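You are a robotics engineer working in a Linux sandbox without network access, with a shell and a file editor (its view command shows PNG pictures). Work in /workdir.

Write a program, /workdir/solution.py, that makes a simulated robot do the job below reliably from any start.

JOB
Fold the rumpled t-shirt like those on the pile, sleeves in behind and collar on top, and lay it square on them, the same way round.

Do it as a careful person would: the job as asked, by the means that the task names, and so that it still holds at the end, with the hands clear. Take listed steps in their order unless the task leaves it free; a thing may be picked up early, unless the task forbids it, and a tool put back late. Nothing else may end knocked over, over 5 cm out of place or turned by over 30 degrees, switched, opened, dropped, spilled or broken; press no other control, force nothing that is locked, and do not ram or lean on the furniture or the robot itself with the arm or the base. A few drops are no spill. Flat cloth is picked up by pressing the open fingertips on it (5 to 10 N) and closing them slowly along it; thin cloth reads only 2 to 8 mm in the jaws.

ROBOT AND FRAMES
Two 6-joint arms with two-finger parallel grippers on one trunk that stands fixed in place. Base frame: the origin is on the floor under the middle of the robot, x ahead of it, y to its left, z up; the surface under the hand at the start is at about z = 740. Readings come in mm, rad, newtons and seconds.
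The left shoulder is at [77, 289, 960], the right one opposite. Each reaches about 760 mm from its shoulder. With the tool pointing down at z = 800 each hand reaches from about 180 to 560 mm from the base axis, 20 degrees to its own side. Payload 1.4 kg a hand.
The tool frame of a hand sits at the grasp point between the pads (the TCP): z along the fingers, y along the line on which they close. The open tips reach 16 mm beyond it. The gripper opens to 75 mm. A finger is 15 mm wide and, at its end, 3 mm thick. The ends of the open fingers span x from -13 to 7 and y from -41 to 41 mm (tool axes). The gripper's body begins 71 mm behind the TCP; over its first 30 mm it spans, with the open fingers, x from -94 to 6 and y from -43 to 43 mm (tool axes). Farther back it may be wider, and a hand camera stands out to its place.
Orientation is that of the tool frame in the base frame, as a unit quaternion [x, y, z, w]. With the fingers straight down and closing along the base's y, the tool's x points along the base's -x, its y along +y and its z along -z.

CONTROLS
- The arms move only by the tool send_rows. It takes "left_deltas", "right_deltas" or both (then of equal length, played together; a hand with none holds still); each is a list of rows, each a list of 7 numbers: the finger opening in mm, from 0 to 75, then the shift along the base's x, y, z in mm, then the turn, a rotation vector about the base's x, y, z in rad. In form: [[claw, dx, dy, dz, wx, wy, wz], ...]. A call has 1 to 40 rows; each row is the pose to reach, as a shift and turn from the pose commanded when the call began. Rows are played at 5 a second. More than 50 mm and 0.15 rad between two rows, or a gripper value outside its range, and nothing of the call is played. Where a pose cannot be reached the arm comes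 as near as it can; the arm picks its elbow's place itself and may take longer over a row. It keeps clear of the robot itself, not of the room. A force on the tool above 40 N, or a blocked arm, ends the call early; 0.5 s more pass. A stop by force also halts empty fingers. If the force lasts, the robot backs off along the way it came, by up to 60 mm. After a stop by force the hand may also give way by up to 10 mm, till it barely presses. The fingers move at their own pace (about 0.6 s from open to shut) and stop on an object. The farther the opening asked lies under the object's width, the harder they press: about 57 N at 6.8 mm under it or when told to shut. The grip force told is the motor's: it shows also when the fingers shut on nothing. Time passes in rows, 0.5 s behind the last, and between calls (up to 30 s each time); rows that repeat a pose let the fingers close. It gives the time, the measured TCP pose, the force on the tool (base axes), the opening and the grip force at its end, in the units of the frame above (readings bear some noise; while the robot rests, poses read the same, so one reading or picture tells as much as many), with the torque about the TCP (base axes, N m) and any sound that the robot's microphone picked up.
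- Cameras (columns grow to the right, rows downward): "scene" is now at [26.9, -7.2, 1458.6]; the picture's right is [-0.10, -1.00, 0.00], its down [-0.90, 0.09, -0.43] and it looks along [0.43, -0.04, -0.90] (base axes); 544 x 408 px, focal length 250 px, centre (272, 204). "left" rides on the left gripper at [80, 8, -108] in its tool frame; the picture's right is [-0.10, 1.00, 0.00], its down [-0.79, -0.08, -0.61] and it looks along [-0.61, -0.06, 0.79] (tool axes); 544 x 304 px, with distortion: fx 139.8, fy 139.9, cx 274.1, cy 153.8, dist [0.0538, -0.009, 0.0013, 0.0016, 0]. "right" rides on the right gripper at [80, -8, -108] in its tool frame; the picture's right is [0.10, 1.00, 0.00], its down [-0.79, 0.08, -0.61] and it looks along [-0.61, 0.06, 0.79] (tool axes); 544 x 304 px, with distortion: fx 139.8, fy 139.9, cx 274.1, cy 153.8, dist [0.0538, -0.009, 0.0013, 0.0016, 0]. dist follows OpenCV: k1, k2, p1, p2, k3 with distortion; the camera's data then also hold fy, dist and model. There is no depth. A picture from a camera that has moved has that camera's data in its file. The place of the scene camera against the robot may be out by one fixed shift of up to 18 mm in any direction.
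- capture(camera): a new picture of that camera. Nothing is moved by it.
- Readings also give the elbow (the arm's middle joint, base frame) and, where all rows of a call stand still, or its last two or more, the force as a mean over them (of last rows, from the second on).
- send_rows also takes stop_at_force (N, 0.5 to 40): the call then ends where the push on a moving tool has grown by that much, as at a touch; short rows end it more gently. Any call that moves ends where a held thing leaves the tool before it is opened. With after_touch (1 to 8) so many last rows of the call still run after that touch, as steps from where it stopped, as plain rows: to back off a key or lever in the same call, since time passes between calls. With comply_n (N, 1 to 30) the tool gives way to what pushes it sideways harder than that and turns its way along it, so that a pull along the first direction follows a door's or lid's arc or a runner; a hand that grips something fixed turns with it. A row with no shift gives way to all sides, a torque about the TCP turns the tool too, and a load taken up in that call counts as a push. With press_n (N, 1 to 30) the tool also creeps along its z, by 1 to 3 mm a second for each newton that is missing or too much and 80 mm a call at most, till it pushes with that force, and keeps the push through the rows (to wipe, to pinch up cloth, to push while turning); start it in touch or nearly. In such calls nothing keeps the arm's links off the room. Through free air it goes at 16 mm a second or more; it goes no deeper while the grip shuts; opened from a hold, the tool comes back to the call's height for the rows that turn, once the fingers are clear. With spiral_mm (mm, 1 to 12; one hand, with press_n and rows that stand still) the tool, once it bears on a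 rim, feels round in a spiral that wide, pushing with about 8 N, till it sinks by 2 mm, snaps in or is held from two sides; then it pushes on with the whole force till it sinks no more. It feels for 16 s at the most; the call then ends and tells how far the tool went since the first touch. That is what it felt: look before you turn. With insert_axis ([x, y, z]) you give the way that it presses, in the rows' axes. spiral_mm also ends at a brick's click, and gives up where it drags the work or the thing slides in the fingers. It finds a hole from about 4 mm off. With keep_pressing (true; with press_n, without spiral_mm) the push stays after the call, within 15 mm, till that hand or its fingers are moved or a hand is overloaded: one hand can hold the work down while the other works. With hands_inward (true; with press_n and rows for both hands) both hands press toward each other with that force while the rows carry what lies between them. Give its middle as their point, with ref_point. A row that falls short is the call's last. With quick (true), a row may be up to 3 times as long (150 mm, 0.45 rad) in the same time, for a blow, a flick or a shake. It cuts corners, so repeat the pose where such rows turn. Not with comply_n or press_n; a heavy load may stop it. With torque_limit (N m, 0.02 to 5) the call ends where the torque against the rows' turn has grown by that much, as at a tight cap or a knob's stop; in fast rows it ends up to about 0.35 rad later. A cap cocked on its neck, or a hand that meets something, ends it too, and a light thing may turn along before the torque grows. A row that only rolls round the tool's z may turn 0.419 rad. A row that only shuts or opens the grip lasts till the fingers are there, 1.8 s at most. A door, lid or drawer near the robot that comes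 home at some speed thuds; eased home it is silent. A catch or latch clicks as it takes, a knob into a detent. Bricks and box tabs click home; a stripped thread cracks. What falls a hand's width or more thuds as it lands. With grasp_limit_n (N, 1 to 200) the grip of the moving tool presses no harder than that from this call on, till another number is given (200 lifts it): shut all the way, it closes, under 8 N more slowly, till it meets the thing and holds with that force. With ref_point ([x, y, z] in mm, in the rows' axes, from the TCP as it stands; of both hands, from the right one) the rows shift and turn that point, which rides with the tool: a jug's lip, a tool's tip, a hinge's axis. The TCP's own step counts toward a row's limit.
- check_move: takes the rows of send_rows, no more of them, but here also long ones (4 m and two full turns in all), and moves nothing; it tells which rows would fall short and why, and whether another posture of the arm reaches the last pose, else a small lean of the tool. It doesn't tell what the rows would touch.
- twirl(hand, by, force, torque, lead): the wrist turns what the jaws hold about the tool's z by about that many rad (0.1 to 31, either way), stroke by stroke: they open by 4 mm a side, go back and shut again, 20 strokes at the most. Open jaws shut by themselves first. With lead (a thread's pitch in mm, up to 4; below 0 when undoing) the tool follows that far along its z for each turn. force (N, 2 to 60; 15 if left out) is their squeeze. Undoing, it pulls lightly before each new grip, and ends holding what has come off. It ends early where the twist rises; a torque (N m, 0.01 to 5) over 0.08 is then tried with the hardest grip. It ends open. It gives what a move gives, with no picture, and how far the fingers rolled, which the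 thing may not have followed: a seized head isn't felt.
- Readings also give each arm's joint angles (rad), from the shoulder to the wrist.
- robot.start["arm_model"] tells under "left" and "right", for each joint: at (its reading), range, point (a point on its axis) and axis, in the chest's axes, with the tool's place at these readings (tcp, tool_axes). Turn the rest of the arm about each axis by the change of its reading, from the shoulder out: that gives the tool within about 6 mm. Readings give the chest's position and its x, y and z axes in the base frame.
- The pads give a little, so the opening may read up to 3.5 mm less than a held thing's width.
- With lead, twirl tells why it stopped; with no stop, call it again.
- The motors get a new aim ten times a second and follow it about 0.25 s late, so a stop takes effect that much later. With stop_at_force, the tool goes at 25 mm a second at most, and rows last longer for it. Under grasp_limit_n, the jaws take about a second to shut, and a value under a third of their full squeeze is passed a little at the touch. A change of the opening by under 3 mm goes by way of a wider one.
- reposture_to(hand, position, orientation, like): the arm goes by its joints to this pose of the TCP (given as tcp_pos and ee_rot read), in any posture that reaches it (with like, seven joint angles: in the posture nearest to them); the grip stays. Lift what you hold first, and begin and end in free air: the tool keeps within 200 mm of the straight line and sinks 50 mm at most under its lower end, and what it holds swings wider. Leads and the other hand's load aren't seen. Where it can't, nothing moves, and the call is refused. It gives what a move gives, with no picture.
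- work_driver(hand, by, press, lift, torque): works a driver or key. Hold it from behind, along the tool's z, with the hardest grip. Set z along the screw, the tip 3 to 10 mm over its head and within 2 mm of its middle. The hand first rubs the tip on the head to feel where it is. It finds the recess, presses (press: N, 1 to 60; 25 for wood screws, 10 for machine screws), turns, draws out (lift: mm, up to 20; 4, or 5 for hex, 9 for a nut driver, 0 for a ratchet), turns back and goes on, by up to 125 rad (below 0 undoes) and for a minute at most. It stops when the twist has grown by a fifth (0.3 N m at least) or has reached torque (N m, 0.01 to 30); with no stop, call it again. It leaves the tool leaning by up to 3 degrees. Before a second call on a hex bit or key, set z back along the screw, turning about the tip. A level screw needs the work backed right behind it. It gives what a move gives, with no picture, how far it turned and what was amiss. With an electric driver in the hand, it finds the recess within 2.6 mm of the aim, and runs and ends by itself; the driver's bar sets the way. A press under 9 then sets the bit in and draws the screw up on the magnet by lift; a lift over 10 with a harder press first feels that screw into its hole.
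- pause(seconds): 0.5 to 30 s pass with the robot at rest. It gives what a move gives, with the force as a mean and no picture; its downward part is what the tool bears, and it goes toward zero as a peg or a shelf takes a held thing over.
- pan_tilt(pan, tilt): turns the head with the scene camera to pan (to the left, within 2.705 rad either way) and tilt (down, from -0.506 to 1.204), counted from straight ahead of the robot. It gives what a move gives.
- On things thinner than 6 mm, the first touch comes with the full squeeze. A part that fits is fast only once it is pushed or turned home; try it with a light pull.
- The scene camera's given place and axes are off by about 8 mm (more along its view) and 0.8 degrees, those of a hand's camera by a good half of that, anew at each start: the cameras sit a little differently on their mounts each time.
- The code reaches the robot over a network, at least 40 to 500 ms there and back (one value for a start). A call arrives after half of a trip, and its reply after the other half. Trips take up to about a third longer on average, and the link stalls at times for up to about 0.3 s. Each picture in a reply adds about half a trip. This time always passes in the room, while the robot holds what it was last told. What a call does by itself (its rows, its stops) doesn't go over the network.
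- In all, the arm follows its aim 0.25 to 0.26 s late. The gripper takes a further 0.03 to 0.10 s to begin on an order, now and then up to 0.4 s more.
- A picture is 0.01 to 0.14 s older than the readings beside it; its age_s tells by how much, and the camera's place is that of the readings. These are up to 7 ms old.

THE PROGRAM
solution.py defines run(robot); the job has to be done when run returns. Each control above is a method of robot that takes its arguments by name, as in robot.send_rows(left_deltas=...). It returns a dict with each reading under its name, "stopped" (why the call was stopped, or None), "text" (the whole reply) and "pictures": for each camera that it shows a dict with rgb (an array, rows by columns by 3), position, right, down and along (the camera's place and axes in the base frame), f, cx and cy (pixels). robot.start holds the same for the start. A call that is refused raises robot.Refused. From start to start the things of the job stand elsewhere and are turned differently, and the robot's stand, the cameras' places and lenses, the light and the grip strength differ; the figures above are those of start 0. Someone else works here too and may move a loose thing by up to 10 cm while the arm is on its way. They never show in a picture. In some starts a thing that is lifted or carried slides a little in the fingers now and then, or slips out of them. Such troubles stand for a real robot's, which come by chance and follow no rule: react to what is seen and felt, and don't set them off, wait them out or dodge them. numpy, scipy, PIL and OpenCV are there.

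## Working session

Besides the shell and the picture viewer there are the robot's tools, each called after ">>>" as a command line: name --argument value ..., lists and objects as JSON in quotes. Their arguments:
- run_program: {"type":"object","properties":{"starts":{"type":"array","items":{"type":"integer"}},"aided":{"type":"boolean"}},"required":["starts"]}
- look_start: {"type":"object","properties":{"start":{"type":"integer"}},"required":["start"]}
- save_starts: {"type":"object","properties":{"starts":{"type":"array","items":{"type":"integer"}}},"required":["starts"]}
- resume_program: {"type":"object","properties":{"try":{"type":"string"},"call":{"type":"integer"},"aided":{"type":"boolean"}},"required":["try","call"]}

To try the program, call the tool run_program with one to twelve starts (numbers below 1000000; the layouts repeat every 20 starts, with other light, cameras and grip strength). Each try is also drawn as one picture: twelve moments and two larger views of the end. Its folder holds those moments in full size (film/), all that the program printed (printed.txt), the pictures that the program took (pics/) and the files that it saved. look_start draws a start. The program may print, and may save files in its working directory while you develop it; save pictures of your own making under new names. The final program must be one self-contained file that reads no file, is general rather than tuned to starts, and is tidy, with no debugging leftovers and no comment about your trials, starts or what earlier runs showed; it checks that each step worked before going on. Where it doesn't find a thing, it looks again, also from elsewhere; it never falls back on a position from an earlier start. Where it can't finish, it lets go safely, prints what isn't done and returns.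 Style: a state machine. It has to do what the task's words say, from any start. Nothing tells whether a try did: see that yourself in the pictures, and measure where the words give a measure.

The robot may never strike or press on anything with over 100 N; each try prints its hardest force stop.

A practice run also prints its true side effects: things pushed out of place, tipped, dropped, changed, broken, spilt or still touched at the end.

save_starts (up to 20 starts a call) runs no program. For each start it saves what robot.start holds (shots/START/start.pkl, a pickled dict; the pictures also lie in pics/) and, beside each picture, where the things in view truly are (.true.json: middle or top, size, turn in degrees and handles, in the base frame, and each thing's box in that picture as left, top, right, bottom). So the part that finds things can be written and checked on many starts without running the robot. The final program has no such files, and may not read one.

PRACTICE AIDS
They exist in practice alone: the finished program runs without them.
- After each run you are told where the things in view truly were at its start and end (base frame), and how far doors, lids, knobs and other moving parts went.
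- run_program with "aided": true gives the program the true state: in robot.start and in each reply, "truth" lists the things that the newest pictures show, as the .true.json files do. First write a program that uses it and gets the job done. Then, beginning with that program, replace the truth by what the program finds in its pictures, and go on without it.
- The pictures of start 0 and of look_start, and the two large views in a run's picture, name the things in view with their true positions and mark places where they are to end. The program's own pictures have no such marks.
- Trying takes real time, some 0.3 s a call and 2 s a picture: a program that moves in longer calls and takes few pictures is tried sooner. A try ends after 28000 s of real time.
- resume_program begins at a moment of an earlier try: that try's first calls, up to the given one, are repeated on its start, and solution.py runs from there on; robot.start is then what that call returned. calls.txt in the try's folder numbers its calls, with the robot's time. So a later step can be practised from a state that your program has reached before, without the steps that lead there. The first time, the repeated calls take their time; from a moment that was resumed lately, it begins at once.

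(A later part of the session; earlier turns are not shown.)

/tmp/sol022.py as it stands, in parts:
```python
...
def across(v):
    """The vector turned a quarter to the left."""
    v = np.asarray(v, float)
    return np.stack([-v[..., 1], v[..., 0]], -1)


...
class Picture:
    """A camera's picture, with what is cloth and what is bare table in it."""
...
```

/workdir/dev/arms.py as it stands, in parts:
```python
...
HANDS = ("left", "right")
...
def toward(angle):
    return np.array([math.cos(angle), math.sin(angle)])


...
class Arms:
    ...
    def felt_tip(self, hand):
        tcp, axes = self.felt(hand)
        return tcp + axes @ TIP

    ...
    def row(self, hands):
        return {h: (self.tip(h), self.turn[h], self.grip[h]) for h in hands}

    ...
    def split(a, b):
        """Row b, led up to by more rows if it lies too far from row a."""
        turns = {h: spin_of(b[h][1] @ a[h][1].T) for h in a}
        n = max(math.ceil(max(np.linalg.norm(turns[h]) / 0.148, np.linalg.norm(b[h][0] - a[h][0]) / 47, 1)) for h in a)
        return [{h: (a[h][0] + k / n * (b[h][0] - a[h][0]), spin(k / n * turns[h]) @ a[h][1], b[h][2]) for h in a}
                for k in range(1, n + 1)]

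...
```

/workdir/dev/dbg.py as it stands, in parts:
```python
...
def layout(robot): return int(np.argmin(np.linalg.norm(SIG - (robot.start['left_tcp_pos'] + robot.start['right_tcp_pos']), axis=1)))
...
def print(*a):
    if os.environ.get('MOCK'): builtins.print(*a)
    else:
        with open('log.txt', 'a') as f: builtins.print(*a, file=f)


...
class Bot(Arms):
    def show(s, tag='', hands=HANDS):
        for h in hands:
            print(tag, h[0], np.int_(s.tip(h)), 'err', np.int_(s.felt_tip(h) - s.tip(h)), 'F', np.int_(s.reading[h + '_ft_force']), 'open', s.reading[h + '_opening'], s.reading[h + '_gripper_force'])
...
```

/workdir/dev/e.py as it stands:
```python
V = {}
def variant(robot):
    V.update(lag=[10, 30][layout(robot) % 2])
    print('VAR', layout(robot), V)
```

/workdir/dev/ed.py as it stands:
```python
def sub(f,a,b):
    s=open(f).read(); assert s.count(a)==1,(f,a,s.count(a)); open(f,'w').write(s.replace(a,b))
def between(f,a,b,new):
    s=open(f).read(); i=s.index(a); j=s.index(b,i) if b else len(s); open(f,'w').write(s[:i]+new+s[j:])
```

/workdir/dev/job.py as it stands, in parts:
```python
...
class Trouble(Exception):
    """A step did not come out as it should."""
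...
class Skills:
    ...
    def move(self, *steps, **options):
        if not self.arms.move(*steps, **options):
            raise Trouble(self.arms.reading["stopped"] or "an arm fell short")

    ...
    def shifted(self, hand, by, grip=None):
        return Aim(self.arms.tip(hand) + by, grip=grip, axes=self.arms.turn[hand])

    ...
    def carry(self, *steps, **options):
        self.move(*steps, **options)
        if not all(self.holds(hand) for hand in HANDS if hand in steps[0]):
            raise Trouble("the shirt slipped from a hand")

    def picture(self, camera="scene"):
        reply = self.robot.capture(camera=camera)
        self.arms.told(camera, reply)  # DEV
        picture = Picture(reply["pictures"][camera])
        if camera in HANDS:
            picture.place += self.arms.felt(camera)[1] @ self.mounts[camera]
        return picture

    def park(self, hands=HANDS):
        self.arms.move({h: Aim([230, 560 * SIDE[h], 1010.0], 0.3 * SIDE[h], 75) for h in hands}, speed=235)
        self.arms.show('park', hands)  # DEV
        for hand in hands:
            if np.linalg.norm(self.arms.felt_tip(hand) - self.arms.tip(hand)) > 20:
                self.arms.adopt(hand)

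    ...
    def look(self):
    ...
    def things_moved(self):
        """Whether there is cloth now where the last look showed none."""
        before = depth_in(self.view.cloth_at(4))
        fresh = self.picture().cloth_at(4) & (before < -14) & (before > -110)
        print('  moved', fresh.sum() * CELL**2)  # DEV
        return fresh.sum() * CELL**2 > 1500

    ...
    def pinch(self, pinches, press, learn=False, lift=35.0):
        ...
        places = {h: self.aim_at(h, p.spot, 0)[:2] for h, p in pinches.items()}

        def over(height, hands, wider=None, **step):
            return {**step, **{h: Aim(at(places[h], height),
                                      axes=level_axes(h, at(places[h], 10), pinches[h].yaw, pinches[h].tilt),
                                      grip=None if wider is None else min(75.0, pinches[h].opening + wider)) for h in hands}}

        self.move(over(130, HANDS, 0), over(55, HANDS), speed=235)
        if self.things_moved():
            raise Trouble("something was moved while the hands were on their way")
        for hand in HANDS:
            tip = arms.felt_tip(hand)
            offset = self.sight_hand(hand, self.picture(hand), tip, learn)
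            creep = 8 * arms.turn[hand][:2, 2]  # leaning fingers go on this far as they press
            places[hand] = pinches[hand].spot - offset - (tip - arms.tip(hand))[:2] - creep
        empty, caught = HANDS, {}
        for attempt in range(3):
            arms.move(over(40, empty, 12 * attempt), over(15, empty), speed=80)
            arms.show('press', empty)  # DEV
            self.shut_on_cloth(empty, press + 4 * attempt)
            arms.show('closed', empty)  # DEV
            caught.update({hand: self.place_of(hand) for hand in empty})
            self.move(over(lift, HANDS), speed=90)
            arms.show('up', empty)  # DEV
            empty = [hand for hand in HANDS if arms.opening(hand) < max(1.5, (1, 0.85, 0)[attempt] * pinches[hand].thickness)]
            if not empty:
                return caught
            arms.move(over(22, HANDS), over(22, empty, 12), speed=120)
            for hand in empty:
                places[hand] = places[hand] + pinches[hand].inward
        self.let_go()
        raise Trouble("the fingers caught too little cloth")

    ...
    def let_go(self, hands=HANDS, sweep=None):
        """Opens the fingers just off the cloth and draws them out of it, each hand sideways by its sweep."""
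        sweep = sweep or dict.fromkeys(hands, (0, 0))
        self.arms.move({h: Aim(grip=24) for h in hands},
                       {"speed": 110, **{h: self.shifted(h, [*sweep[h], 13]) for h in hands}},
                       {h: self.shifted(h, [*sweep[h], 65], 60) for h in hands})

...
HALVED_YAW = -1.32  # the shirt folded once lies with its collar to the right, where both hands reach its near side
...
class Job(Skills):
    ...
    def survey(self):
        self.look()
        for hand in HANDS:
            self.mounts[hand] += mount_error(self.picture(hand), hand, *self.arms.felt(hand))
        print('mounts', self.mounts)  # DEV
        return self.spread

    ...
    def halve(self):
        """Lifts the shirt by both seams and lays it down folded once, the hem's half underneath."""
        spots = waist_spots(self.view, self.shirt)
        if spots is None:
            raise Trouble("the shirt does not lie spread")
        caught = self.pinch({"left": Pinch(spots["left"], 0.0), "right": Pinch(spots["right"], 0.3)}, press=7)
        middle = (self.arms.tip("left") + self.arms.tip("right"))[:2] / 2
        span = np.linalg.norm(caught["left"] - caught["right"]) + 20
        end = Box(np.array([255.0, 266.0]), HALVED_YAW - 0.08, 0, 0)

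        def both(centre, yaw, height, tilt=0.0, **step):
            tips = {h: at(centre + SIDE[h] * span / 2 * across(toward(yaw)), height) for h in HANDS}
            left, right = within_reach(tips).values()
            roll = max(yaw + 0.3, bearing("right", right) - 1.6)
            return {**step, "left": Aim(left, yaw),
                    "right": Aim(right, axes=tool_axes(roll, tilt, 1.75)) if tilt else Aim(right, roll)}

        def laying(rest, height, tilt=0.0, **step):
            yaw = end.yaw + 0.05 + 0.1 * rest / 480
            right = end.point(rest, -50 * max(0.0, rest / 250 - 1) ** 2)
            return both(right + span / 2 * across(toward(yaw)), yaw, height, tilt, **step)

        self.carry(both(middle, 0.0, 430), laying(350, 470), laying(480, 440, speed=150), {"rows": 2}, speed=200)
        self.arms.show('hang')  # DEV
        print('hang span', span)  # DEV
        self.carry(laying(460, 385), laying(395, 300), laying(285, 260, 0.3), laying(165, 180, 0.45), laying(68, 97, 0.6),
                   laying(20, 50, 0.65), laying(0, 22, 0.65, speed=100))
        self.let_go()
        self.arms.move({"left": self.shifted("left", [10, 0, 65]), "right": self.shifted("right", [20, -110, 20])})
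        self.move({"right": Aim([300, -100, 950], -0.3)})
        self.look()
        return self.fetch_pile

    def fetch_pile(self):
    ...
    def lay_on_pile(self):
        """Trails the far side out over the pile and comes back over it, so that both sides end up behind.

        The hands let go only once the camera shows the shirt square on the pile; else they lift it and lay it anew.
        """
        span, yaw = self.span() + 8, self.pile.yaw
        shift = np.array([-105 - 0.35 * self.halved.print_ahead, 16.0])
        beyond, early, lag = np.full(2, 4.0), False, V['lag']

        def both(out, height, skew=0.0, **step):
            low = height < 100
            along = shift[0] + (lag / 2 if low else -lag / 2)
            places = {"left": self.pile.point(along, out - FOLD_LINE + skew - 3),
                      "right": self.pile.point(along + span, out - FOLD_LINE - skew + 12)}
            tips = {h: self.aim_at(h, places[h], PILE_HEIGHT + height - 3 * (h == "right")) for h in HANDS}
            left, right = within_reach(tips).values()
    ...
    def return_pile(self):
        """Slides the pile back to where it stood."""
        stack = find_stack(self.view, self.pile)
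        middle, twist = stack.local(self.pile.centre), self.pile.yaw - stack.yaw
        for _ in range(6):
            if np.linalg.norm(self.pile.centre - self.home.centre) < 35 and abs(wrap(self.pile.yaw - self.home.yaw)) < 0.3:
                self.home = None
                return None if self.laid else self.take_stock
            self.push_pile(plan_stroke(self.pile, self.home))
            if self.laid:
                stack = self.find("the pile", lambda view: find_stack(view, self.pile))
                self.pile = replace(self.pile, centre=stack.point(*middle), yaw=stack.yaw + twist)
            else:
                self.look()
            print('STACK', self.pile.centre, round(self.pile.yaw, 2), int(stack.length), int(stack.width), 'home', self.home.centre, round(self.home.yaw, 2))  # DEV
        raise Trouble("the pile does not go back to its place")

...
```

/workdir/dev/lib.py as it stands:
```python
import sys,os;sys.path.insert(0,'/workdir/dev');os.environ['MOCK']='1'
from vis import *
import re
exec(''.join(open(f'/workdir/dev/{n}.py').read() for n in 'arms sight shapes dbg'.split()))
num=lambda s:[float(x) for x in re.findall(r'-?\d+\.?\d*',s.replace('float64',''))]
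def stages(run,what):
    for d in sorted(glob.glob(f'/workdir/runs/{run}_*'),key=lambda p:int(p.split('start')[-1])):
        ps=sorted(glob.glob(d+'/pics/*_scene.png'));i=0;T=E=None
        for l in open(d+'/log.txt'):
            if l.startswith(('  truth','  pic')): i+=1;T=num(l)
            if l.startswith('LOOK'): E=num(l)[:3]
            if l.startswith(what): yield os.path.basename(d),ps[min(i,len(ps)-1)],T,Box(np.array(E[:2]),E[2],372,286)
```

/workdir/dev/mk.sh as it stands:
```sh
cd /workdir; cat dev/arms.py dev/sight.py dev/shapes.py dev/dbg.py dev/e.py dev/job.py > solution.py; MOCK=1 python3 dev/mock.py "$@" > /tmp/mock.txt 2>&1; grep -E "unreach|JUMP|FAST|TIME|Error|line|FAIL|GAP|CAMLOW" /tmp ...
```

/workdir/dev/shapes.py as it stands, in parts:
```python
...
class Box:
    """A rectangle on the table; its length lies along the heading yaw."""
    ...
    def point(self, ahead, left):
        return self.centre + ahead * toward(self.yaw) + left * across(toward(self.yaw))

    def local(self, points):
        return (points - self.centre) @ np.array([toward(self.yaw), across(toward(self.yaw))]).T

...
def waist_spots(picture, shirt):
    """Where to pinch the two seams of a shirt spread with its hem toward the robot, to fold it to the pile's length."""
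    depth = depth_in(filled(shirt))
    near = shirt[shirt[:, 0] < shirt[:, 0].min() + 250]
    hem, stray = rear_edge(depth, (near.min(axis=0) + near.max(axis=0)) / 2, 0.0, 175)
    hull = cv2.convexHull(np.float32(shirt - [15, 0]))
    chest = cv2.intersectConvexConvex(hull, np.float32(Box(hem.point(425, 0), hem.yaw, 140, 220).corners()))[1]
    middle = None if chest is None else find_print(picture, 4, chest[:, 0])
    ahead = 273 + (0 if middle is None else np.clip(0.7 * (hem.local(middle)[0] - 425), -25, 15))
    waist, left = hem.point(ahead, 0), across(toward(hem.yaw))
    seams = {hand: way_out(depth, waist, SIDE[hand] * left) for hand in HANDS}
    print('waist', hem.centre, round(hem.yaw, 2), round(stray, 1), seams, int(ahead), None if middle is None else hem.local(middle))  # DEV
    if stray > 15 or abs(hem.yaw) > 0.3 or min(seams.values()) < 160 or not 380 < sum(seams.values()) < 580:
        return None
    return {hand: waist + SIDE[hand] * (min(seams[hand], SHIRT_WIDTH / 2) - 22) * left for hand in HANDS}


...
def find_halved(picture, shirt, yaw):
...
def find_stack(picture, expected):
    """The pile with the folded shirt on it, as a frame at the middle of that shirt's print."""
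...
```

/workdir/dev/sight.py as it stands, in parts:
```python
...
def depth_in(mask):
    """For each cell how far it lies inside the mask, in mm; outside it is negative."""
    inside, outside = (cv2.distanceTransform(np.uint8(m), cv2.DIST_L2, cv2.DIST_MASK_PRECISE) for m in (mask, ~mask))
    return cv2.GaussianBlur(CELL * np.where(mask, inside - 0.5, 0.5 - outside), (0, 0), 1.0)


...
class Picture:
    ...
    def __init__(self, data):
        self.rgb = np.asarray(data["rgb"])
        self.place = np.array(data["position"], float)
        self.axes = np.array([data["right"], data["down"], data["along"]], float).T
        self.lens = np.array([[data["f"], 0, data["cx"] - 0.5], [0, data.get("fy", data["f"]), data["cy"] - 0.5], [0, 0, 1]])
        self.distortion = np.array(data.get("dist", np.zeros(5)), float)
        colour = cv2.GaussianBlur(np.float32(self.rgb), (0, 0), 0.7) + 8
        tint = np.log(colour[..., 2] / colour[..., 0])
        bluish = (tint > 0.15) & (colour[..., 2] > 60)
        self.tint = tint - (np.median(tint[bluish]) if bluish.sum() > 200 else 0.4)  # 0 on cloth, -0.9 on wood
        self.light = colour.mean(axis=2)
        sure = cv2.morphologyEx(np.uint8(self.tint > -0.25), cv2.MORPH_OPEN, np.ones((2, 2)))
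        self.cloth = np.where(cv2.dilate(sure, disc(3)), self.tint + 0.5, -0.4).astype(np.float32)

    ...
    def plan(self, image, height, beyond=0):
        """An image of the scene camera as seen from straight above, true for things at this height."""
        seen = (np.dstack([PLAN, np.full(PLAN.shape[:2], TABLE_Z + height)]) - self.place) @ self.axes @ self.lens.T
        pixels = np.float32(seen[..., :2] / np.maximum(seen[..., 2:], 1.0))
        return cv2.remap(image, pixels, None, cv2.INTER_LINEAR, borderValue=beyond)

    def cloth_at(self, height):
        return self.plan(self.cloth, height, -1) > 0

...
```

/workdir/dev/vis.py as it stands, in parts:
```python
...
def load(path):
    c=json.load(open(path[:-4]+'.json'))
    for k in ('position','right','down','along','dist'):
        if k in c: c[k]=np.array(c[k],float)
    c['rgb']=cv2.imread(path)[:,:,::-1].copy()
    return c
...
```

View /workdir/view/h33.png

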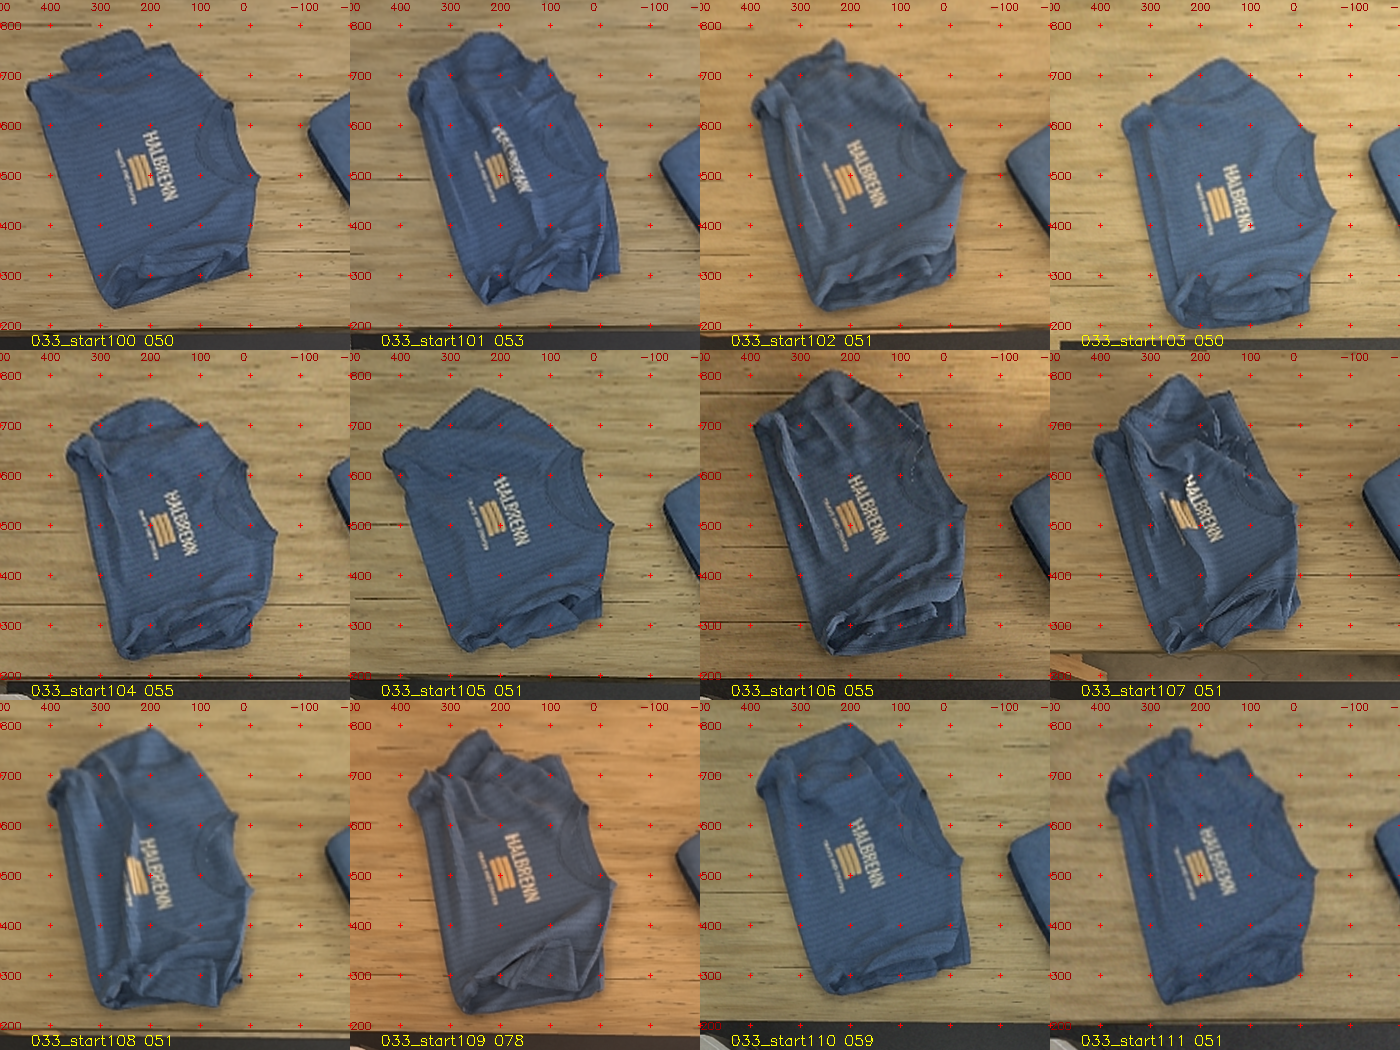

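View /workdir/view/h32.png

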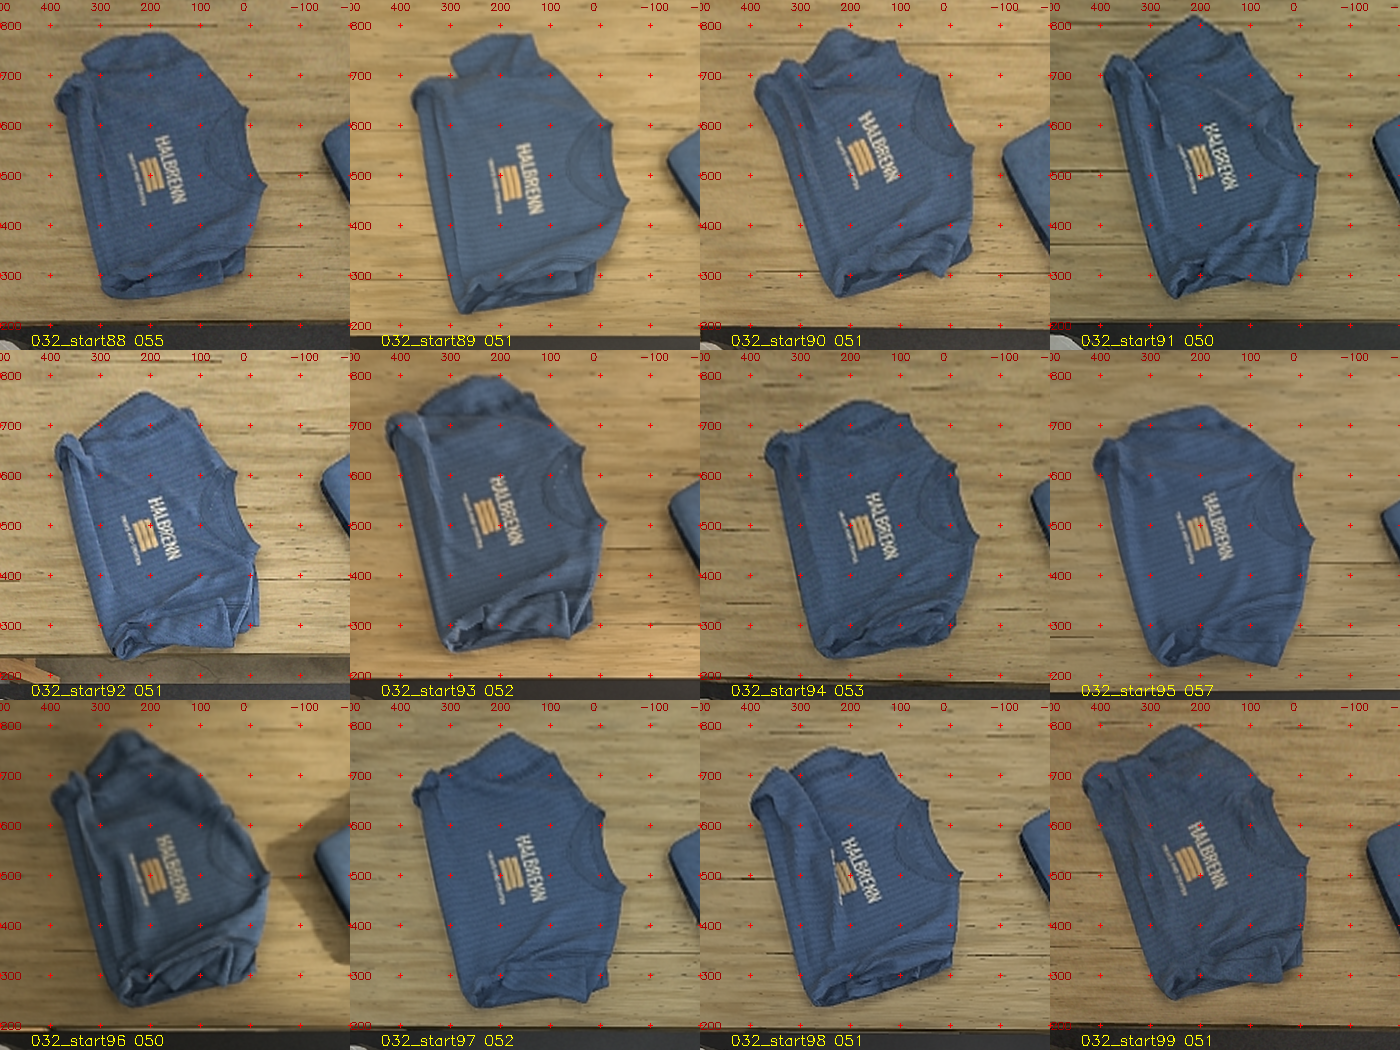

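```bash
cd /workdir; cat > /tmp/p.py <<'EOF'
import sys;sys.path.insert(0,'dev')
from ed import *
f='dev/sight.py'
sub(f,'''        bluish = (tint > 0.15) & (colour[..., 2] > 60)
        self.tint = tint - (np.median(tint[bluish]) if bluish.sum() > 200 else 0.4)  # 0 on cloth, -0.9 on wood
''','''        lit = tint[colour.max(axis=2) >= min(60, np.median(colour))]
        wood, bluest = np.percentile(lit, [10, 98])
        self.tint = tint - max(np.median(lit[lit > bluest - 0.2]), wood + 0.7)  # 0 on cloth, about -0.85 on wood
''')
f='dev/job.py'
sub(f,'''        """Whether there is cloth now where the last look showed none."""
        before = depth_in(self.view.cloth_at(4))
        fresh = self.picture().cloth_at(4) & (before < -14) & (before > -110)
''','''        """Whether there is cloth now where the last look showed none."""
        before, now = depth_in(self.view.cloth_at(4)), self.picture()
        fresh = (now.plan(now.tint, 4, -1) > -0.15) & (before < -14) & (before > -110)
''')
sub(f,"-105 - 0.35 * self.halved.print_ahead","-111 - 0.35 * self.halved.print_ahead")
sub(f,"np.full(2, 4.0), False, V['lag']","np.full(2, 4.0), False, 15.0")
sub(f,'''        stack = find_stack(self.view, self.pile)
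        middle, twist = stack.local(self.pile.centre), self.pile.yaw - stack.yaw
''','''        stack = find_stack(self.view, self.pile) if self.laid else self.pile
        middle, twist = stack.local(self.pile.centre), self.pile.yaw - stack.yaw
''')
sub('dev/shapes.py',"ahead = 273 +","ahead = 269 +")
EOF
python3 /tmp/p.py; cat dev/t_tint.py; cat dev/mock.py; grep -n "moved" runs/033_*/log.txt | head -40; ls runs/033_start109/pics | head -80 | tr '\n' ' '
```

```text
import sys;sys.path.insert(0,'/workdir/dev')
from lib import *
import builtins
seen={}
for d in sorted(glob.glob('/workdir/runs/0[23]*')):
    k=int(d.split('start')[-1])
    if k in seen or len(glob.glob(d+'/pics/*_left.png'))<4: continue
    row=[]
    for cam,i in (('scene',2),('left',3),('right',3)):
        rgb=load(sorted(glob.glob(d+f'/pics/*_{cam}.png'))[i])['rgb'];c=cv2.GaussianBlur(np.float32(rgb),(0,0),.7)+8;t=np.log(c[...,2]/c[...,0]);lit=c.max(2)>60
        hi=np.percentile(t[lit],98);ref=np.median(t[lit&(t>hi-0.2)]);b=(t>0.15)&(c[...,2]>60);old=np.median(t[b]) if b.sum()>200 else 9
        lo=np.percentile(t[lit],10);wood=np.median(t[lit&(t<lo+0.15)])
        row+=[ref,old,ref-wood,np.median(c.mean(2)[lit&(t>hi-0.2)])/100]
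    seen[k]=row
A=np.array(list(seen.values()));np.set_printoptions(precision=2)
builtins.print(len(A));builtins.print(np.percentile(A,[0,2,10,50,90,98,100],axis=0))
builtins.print(np.percentile(A[:,0::4]-A[:,1::4],[0,2,10,50,90,98,100],axis=0))
K=np.array(list(seen))
for j in (0,2,3,4,6,7,8,10,11): builtins.print(j,K[np.argsort(A[:,j])[:5]])
# replays the scene pictures of an earlier run by state, to check reach, jumps and gaps
import os,pickle,json,sys,importlib.util,glob,numpy as np
sys.path.insert(0,'/workdir/dev')
from vis import load
from scipy.spatial.transform import Rotation as R
class Robot:
    class Refused(Exception): pass
    def __init__(s,k):
        s.start=pickle.load(open(f'/workdir/shots/{k}/start.pkl','rb'));s.t=0;s.now=dict(s.start);s.S=sorted(glob.glob(f'/workdir/runs/017_start{k}/pics/*scene.png'));s.n={}
    def send_rows(s,**k):
        for h in('left','right'):
            if h+'_deltas' in k:
                a=np.array([[0]*7]+k[h+'_deltas']);d=np.linalg.norm(np.diff(a[:,1:4],axis=0),axis=1).max();n=len(a)-1
                if d>(150 if k.get('quick') else 50): print('TOO FAST',d)
                s.now[h+'_tcp_pos']=list(s.now[h+'_tcp_pos']+a[-1,1:4]);s.now[h+'_ee_rot']=list((R.from_rotvec(a[-1,4:])*R.from_quat(s.now[h+'_ee_rot'])).as_quat());s.now[h+'_opening']=max(5,a[-1,0])
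        s.t+=n*0.2+0.5
        return {**s.now,'time_s':round(s.t,1)}
    def capture(s,camera):
        if camera!='scene': return s.now
        f=sys._getframe()
        while f.f_back.f_code.co_name!='run': f=f.f_back
        st=f.f_code.co_name;i=s.n[st]=s.n.get(st,-1)+1
        L=dict(survey=[1],spread=[1,4],halve=[4,6],fetch_pile=[8],take_up=[8],brush_sleeve=[8],lay_on_pile=[-2],inspect=[-2],return_pile=[-1,1]).get(st,[-2])
        return {**s.now,'pictures':{'scene':load(s.S[L[min(i,len(L)-1)]])}}
    def __getattr__(s,n): return lambda **k:s.now
for k in sys.argv[1:]:
    sp=importlib.util.spec_from_file_location('s','/workdir/solution.py');m=importlib.util.module_from_spec(sp);sys.modules['s']=m;sp.loader.exec_module(m)
    look=m.Skills.look
    def look2(s):
        p=s.pile;look(s)
        if sys._getframe(1).f_code.co_name=='fetch_pile':
            s.pile=p
    m.Skills.look=look2;lay=m.Job.lay_on_pile
    def lay_on_pile(s):
        if os.environ.get('P'): x,y,a=eval(os.environ['P']);s.pile=m.Box(np.array([x,y],float),a,372,286)
        return lay(s)
    m.Job.lay_on_pile=lay_on_pile
    r=Robot(int(k));m.run(r);print('TIME',r.t)
runs/033_start100/log.txt:12:  moved 0.0
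runs/033_start100/log.txt:40:  moved 0.0
runs/033_start100/log.txt:71:  moved 0.0
runs/033_start101/log.txt:12:  moved 0.0
runs/033_start101/log.txt:40:  moved 0.0
runs/033_start101/log.txt:72:  moved 0.0
runs/033_start102/log.txt:12:  moved 0.0
runs/033_start102/log.txt:40:  moved 0.0
runs/033_start102/log.txt:72:  moved 0.0
runs/033_start103/log.txt:12:  moved 0.0
runs/033_start103/log.txt:37:  moved 0.0
runs/033_start103/log.txt:68:  moved 0.0
runs/033_start104/log.txt:12:  moved 0.0
runs/033_start104/log.txt:46:  moved 0.0
runs/033_start104/log.txt:77:  moved 0.0
runs/033_start105/log.txt:12:  moved 0.0
runs/033_start105/log.txt:37:  moved 0.0
runs/033_start105/log.txt:69:  moved 0.0
runs/033_start106/log.txt:12:  moved 0.0
runs/033_start106/log.txt:40:  moved 0.0
runs/033_start106/log.txt:72:  moved 0.0
runs/033_start107/log.txt:12:  moved 0.0
runs/033_start107/log.txt:40:  moved 0.0
runs/033_start107/log.txt:72:  moved 0.0
runs/033_start108/log.txt:12:  moved 0.0
runs/033_start108/log.txt:41:  moved 0.0
runs/033_start108/log.txt:73:  moved 0.0
runs/033_start109/log.txt:12:  moved 0.0
runs/033_start109/log.txt:37:  moved 308.0
runs/033_start109/log.txt:68:  moved 6932.0
runs/033_start109/log.txt:69:FAIL take_up something was moved while the hands were on their way
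runs/033_start109/log.txt:70:take_up: something was moved while the hands were on their way
runs/033_start109/log.txt:81:  moved 6736.0
runs/033_start109/log.txt:82:FAIL take_up something was moved while the hands were on their way
runs/033_start109/log.txt:83:take_up: something was moved while the hands were on their way
runs/033_start109/log.txt:94:  moved 6708.0
runs/033_start109/log.txt:95:FAIL take_up something was moved while the hands were on their way
runs/033_start109/log.txt:96:take_up: something was moved while the hands were on their way
runs/033_start109/log.txt:107:  moved 6820.0
runs/033_start109/log.txt:108:FAIL take_up something was moved while the hands were on their way
000_left.json 000_left.png 000_right.json 000_right.png 000_scene.json 000_scene.png 003_scene.json 003_scene.png 004_left.json 004_left.png 005_right.json 005_right.png 008_scene.json 008_scene.png 009_left.json 009_left.png 010_right.json 010_right.png 020_left.json 020_left.png 021_right.json 021_right.png 025_scene.json 025_scene.png 027_scene.json 027_scene.png 028_left.json 028_left.png 029_right.json 029_right.png 043_scene.json 043_scene.png 051_scene.json 051_scene.png 053_scene.json 053_scene.png 058_scene.json 058_scene.png 060_scene.json 060_scene.png 065_scene.json 065_scene.png 067_scene.json 067_scene.png 072_scene.json 072_scene.png 074_scene.json 074_scene.png 078_scene.json 078_scene.png 080_scene.json 080_scene.png 084_scene.json 084_scene.png 091_scene.json 091_scene.png 093_scene.json 093_scene.png 
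```

```bash
cd /workdir; cat > dev/t_mv.py <<'EOF'
import sys;sys.path.insert(0,'/workdir/dev')
from lib import *
import builtins
for run in ('032','033'):
  for d in sorted(glob.glob(f'/workdir/runs/{run}_*'),key=lambda p:int(p.split('start')[-1])):
    ps=sorted(glob.glob(d+'/pics/*_scene.png'));i=0;row=[]
    for l in open(d+'/log.txt'):
        if l.startswith(('  truth','  pic')): i+=1
        if l.startswith('  moved') and len(row)<3:
            a,b=Picture(load(ps[i-1])),Picture(load(ps[i]));m=a.cloth_at(4);now=b.plan(b.tint,4,-1)>-0.15;r=[]
            for sh in ((0,0),(20,0),(-20,0),(0,20),(0,-20)):
                before=depth_in(np.roll(m,sh,(0,1)));r.append(int((now&(before<-14)&(before>-110)).sum()*4))
            row.append((r[0],min(r[1:])))
    builtins.print(d[-3:],row)
EOF
python3 dev/t_mv.py
```

```text
t88 [(0, 8580), (0, 5596), (0, 4972)]
t89 [(0, 9176), (0, 6924), (0, 4496)]
t90 [(0, 8888), (0, 7896), (0, 6656)]
t91 [(0, 7172), (0, 5652), (0, 4380)]
t92 [(0, 9372), (0, 7604), (0, 5772)]
t93 [(0, 8684), (0, 6376), (0, 4740)]
t94 [(0, 7656), (0, 7668), (0, 4524)]
t95 [(0, 6172), (0, 8092), (0, 5952)]
t96 [(0, 6820), (0, 5156), (0, 4488)]
t97 [(0, 8320), (0, 7268), (0, 4936)]
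t98 [(0, 9240), (0, 6440), (0, 4388)]
t99 [(0, 6508), (0, 8052), (0, 7580)]
100 [(0, 7292), (0, 7948), (0, 5540)]
101 [(0, 6368), (0, 6692), (0, 5152)]
102 [(0, 7912), (0, 4912), (0, 5536)]
103 [(0, 8892), (0, 4288), (0, 2636)]
104 [(0, 8048), (0, 7520), (0, 4560)]
105 [(0, 8208), (0, 7896), (0, 5728)]
106 [(0, 7892), (0, 6356), (0, 5508)]
107 [(0, 9636), (0, 5540), (0, 5600)]
108 [(0, 8524), (0, 5148), (0, 4160)]
109 [(0, 9200), (0, 5212), (0, 4512)]
110 [(0, 9744), (0, 7644), (0, 6220)]
111 [(0, 5984), (0, 4760), (0, 3584)]
```

```bash
cd /workdir; cat > /tmp/p.py <<'EOF'
import sys;sys.path.insert(0,'dev')
from ed import *
f='dev/job.py'
sub(f,'''        if self.things_moved():
            raise Trouble("something was moved while the hands were on their way")
''','''        if self.things_moved():
            self.move(over(130, HANDS))
            self.park()
            if self.things_moved():
                raise Trouble("something was moved while the hands were on their way")
            self.move(over(130, HANDS, 0), over(55, HANDS), speed=235)
''')
import shutil;shutil.copy(f,'dev/job_base.py')
between(f,"        end = Box(np.array([255.0, 266.0])","        def both(centre, yaw","")
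between(f,"        def laying(rest","        self.let_go()\n        self.arms.move({\"left\": self.shifted(\"left\", [10, 0, 65])",'''        def laying(rest, height, tilt=0.0, **step):
            yaw = -1.35 + dy + (0.1 - dy) * rest / T
            right = end.point(rest, -50 * max(0.0, (rest - e) / 250 - 1) ** 2)
            return both(right + span / 2 * across(toward(yaw)), yaw, height, tilt, **step)

        for n, kind in enumerate(V['order']):
            dy, e, path = KINDS[kind]
            T = 480 + e
            end = Box(np.array([255.0, 266.0 + e]), -1.4 - 0.17 * e / T, 0, 0)
            self.carry(*([both(middle, 0.0, 430)] if n == 0 else [laying(80, 200, 0.5)]), laying(T - 130, 470), laying(T, 440, speed=150), {"rows": 2}, speed=200)
            if n < 2:
                self.arms.show('hang'); self.picture()
            self.carry(*[laying(*p) for p in path[:-1]], laying(*path[-1], speed=100))
            self.picture()
            print('LAY', kind, *[np.int_(self.arms.felt_tip(h)) for h in HANDS], int(span))
''')
sub(f,'''        self.look()
        return self.fetch_pile

    def fetch''','''        self.look()
        find_halved(self.view, self.shirt, HALVED_YAW)
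        return None

    def fetch''')
open('dev/e.py','w').write('''V = {}
BASE = [(460, 385), (395, 300), (285, 260, 0.3), (165, 180, 0.45), (68, 97, 0.6), (20, 50, 0.65), (0, 22, 0.65)]
KINDS = dict(a=(0, 0, BASE), b=(0.14, 0, BASE),
  c=(0.1, 50, [(510, 385), (445, 310), (300, 265, 0.45), (170, 180, 0.65), (70, 97, 0.8), (20, 50, 0.9), (0, 22, 0.9)]),
  d=(0.1, 50, [(510, 385), (445, 300), (340, 245, 0.4), (215, 150, 0.6), (110, 65, 0.8), (55, 32, 0.9), (0, 22, 0.9)]),
  e=(0.1, 50, [(522, 370), (465, 290), (380, 290, 0.3), (295, 280, 0.5), (200, 175, 0.65), (100, 85, 0.8), (40, 40, 0.9), (0, 22, 0.9)]))
def variant(robot):
    k = layout(robot) % 5
    V.update(order=('abcde' * 3)[k:k + 8])
    print('VAR', layout(robot), V)
''')
EOF
python3 /tmp/p.py; sh dev/mk.sh 16
```

```text
  CAMLOW left 763 [668.5  86.6 755. ]
  CAMLOW left 773 [668.5  86.6 775. ]
  GAP 5 [3 1 9] [665.3 379.4 904.4] [264.9 242.8 904.4]
  GAP 3 [3 1 9] [666.5 386.2 904.4] [264.9 252.8 904.4]
  GAP 22 [3 1 9] [669.9 356.5 863.7] [262.8 242.4 863.7]
TIME 129.39999999999998
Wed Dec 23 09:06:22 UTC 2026
```

```bash
cd /workdir; sed -i 's/else \[laying(80, 200, 0.5)\]/else [laying(50, 90, 0.65 + e \/ 300), laying(180, 230, 0.5)]/' dev/job.py; sh dev/mk.sh 16; grep LAY /tmp/mock.txt
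```

```text
  CAMLOW left 763 [668.5  86.6 755. ]
  CAMLOW left 773 [668.5  86.6 775. ]
TIME 129.79999999999998
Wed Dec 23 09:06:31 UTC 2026
LAY b [650 415 762] [255 265 762] 423
LAY c [656 449 762] [255 315 762] 423
LAY d [656 449 762] [255 315 762] 423
LAY e [656 449 762] [255 315 762] 423
LAY a [667 358 762] [255 265 762] 423
LAY b [650 415 762] [255 265 762] 423
LAY c [656 449 762] [255 315 762] 423
LAY d [656 449 762] [255 315 762] 423
```

>>> run_program --starts '[101,106,107,110,102,108,96,98,100,104]' --aided true

```text
start 101: the program ran to its end; ended at 166 s after 58 calls; force stops 0; side effects: none; picture: runs/034_start101/film.png
truly, at the start (base frame, mm): blue t-shirt middle [454.0, 5.0, 753.0], its own corners (two of the hem, then the upper outer ends) [[681.0, 125.0, 742.0], [627.0, -310.0, 742.0], [290.0, -80.0, 741.0], [342.0, -77.0, 751.0]], the middle of its top edge [340.0, 170.0, 747.0], 46% lying open
truly, at the end (base frame, mm): blue t-shirt middle [497.0, 238.0, 751.0], its own corners (two of the hem, then the upper outer ends) [[722.0, 184.0, 742.0], [303.0, 45.0, 744.0], [307.0, 56.0, 764.0], [692.0, 303.0, 747.0]], the middle of its top edge [595.0, 75.0, 742.0], 45% lying open; folded blue t-shirt middle [446.0, -553.0, 769.0], turned -94.0 degrees; folded blue t-shirt middle [451.0, -566.0, 749.0], turned -96.0 degrees

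start 106: the program ran to its end; ended at 195 s after 66 calls; force stops 0; side effects: none; picture: runs/034_start106/film.png
truly, at the start (base frame, mm): blue t-shirt middle [374.0, 7.0, 753.0], its own corners (two of the hem, then the upper outer ends) [[605.0, 119.0, 742.0], [537.0, -314.0, 742.0], [207.0, -73.0, 741.0], [260.0, -71.0, 751.0]], the middle of its top edge [266.0, 175.0, 747.0], 46% lying open
truly, at the end (base frame, mm): blue t-shirt middle [499.0, 206.0, 749.0], its own corners (two of the hem, then the upper outer ends) [[704.0, 113.0, 742.0], [316.0, -21.0, 753.0], [352.0, 35.0, 746.0], [715.0, 259.0, 741.0]], the middle of its top edge [627.0, 79.0, 756.0], 44% lying open; folded blue t-shirt middle [422.0, -524.0, 769.0], turned -87.0 degrees; folded blue t-shirt middle [427.0, -530.0, 749.0], turned -90.0 degrees

start 107: the program ran to its end; ended at 168 s after 59 calls; force stops 0; side effects: none; picture: runs/034_start107/film.png
truly, at the start (base frame, mm): blue t-shirt middle [475.0, 52.0, 753.0], its own corners (two of the hem, then the upper outer ends) [[710.0, 153.0, 742.0], [624.0, -276.0, 742.0], [305.0, -21.0, 741.0], [357.0, -22.0, 751.0]], the middle of its top edge [374.0, 224.0, 747.0], 45% lying open
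truly, at the end (base frame, mm): blue t-shirt middle [492.0, 255.0, 748.0], its own corners (two of the hem, then the upper outer ends) [[717.0, 177.0, 746.0], [296.0, 52.0, 754.0], [307.0, 123.0, 746.0], [714.0, 290.0, 747.0]], the middle of its top edge [563.0, 80.0, 742.0], 46% lying open; folded blue t-shirt middle [488.0, -488.0, 769.0], turned -97.0 degrees; folded blue t-shirt middle [491.0, -500.0, 749.0], turned -100.0 degrees

start 110: the program ran to its end; ended at 159 s after 59 calls; force stops 0; side effects: none; picture: runs/034_start110/film.png
truly, at the start (base frame, mm): blue t-shirt middle [377.0, 112.0, 753.0], its own corners (two of the hem, then the upper outer ends) [[596.0, 245.0, 742.0], [570.0, -192.0, 742.0], [218.0, 16.0, 741.0], [270.0, 23.0, 751.0]], the middle of its top edge [253.0, 269.0, 747.0], 45% lying open; folded blue t-shirt middle [419.0, -412.0, 769.0], turned -96.0 degrees; folded blue t-shirt middle [423.0, -425.0, 749.0], turned -99.0 degrees
truly, at the end (base frame, mm): blue t-shirt middle [501.0, 243.0, 748.0], its own corners (two of the hem, then the upper outer ends) [[758.0, 202.0, 742.0], [322.0, 13.0, 749.0], [336.0, 55.0, 758.0], [696.0, 314.0, 745.0]], the middle of its top edge [609.0, 94.0, 742.0], 47% lying open; folded blue t-shirt middle [419.0, -412.0, 769.0], turned -96.0 degrees; folded blue t-shirt middle [423.0, -425.0, 749.0], turned -99.0 degrees

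start 102: the program ran to its end; ended at 244 s after 86 calls; force stops 1, the hardest at 40 N; side effects: none; picture: runs/034_start102/film.png
truly, at the start (base frame, mm): blue t-shirt middle [424.0, 10.0, 753.0], its own corners (two of the hem, then the upper outer ends) [[649.0, 134.0, 742.0], [603.0, -302.0, 742.0], [262.0, -78.0, 741.0], [314.0, -74.0, 751.0]], the middle of its top edge [308.0, 173.0, 747.0], 46% lying open
truly, at the end (base frame, mm): blue t-shirt middle [484.0, 218.0, 752.0], its own corners (two of the hem, then the upper outer ends) [[644.0, 402.0, 742.0], [633.0, 20.0, 742.0], [253.0, 159.0, 755.0], [565.0, 307.0, 741.0]], the middle of its top edge [454.0, 283.0, 746.0], 41% lying open; folded blue t-shirt middle [437.0, -541.0, 769.0], turned -85.0 degrees; folded blue t-shirt middle [442.0, -544.0, 749.0], turned -88.0 degrees

start 108: the program ran to its end; ended at 152 s after 58 calls; force stops 0; side effects: none; picture: runs/034_start108/film.png
truly, at the start (base frame, mm): blue t-shirt middle [445.0, 0.0, 753.0], its own corners (two of the hem, then the upper outer ends) [[680.0, 104.0, 742.0], [597.0, -326.0, 742.0], [276.0, -74.0, 741.0], [328.0, -74.0, 751.0]], the middle of its top edge [343.0, 172.0, 747.0], 45% lying open
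truly, at the end (base frame, mm): blue t-shirt middle [507.0, 204.0, 749.0], its own corners (two of the hem, then the upper outer ends) [[725.0, 174.0, 742.0], [331.0, 21.0, 746.0], [321.0, 42.0, 750.0], [728.0, 233.0, 752.0]], the middle of its top edge [582.0, 22.0, 742.0], 48% lying open; folded blue t-shirt middle [467.0, -541.0, 769.0], turned -92.0 degrees; folded blue t-shirt middle [472.0, -553.0, 749.0], turned -95.0 degrees

start 96: the program ran to its end; ended at 144 s after 58 calls; force stops 0; side effects: none; picture: runs/034_start96/film.png
truly, at the start (base frame, mm): blue t-shirt middle [448.0, 31.0, 753.0], its own corners (two of the hem, then the upper outer ends) [[671.0, 158.0, 742.0], [631.0, -278.0, 742.0], [286.0, -59.0, 741.0], [339.0, -54.0, 751.0]], the middle of its top edge [329.0, 192.0, 747.0], 46% lying open; folded blue t-shirt middle [455.0, -525.0, 769.0], turned -94.0 degrees; folded blue t-shirt middle [460.0, -538.0, 749.0], turned -96.0 degrees
truly, at the end (base frame, mm): blue t-shirt middle [501.0, 254.0, 749.0], its own corners (two of the hem, then the upper outer ends) [[751.0, 201.0, 742.0], [318.0, 45.0, 751.0], [349.0, 88.0, 759.0], [687.0, 262.0, 756.0]], the middle of its top edge [591.0, 81.0, 742.0], 45% lying open; folded blue t-shirt middle [455.0, -525.0, 769.0], turned -94.0 degrees; folded blue t-shirt middle [460.0, -538.0, 749.0], turned -96.0 degrees

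start 98: the program ran to its end; ended at 159 s after 59 calls; force stops 0; side effects: none; picture: runs/034_start98/film.png
truly, at the start (base frame, mm): blue t-shirt middle [441.0, 12.0, 753.0], its own corners (two of the hem, then the upper outer ends) [[676.0, 114.0, 742.0], [590.0, -316.0, 742.0], [271.0, -61.0, 741.0], [323.0, -62.0, 751.0]], the middle of its top edge [340.0, 184.0, 747.0], 46% lying open
truly, at the end (base frame, mm): blue t-shirt middle [507.0, 215.0, 750.0], its own corners (two of the hem, then the upper outer ends) [[666.0, 165.0, 741.0], [318.0, 15.0, 747.0], [339.0, 39.0, 759.0], [721.0, 248.0, 741.0]], the middle of its top edge [604.0, 54.0, 742.0], 45% lying open; folded blue t-shirt middle [501.0, -540.0, 769.0], turned -83.0 degrees; folded blue t-shirt middle [506.0, -540.0, 749.0], turned -85.0 degrees

start 100: the program ran to its end; ended at 167 s after 58 calls; force stops 0; side effects: none; picture: runs/034_start100/film.png
truly, at the start (base frame, mm): blue t-shirt middle [454.0, 0.0, 753.0], its own corners (two of the hem, then the upper outer ends) [[685.0, 111.0, 742.0], [616.0, -321.0, 742.0], [287.0, -79.0, 741.0], [340.0, -78.0, 751.0]], the middle of its top edge [347.0, 169.0, 747.0], 46% lying open; folded blue t-shirt middle [506.0, -534.0, 769.0], turned -92.0 degrees; folded blue t-shirt middle [511.0, -545.0, 749.0], turned -95.0 degrees
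truly, at the end (base frame, mm): blue t-shirt middle [498.0, 252.0, 750.0], its own corners (two of the hem, then the upper outer ends) [[711.0, 215.0, 742.0], [315.0, 59.0, 751.0], [334.0, 92.0, 752.0], [690.0, 299.0, 745.0]], the middle of its top edge [579.0, 64.0, 742.0], 45% lying open; folded blue t-shirt middle [506.0, -534.0, 769.0], turned -92.0 degrees; folded blue t-shirt middle [511.0, -545.0, 749.0], turned -95.0 degrees

start 104: the program ran to its end; ended at 156 s after 58 calls; force stops 0; side effects: none; picture: runs/034_start104/film.png
truly, at the start (base frame, mm): blue t-shirt middle [421.0, 9.0, 753.0], its own corners (two of the hem, then the upper outer ends) [[653.0, 118.0, 742.0], [579.0, -314.0, 742.0], [253.0, -68.0, 741.0], [305.0, -68.0, 751.0]], the middle of its top edge [315.0, 179.0, 747.0], 46% lying open; folded blue t-shirt middle [512.0, -533.0, 769.0], turned -99.0 degrees; folded blue t-shirt middle [515.0, -542.0, 749.0], turned -102.0 degrees
truly, at the end (base frame, mm): blue t-shirt middle [485.0, 238.0, 749.0], its own corners (two of the hem, then the upper outer ends) [[708.0, 187.0, 742.0], [302.0, 46.0, 751.0], [359.0, 118.0, 745.0], [695.0, 274.0, 744.0]], the middle of its top edge [571.0, 53.0, 749.0], 45% lying open; folded blue t-shirt middle [512.0, -533.0, 769.0], turned -99.0 degrees; folded blue t-shirt middle [515.0, -542.0, 749.0], turned -102.0 degrees
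```

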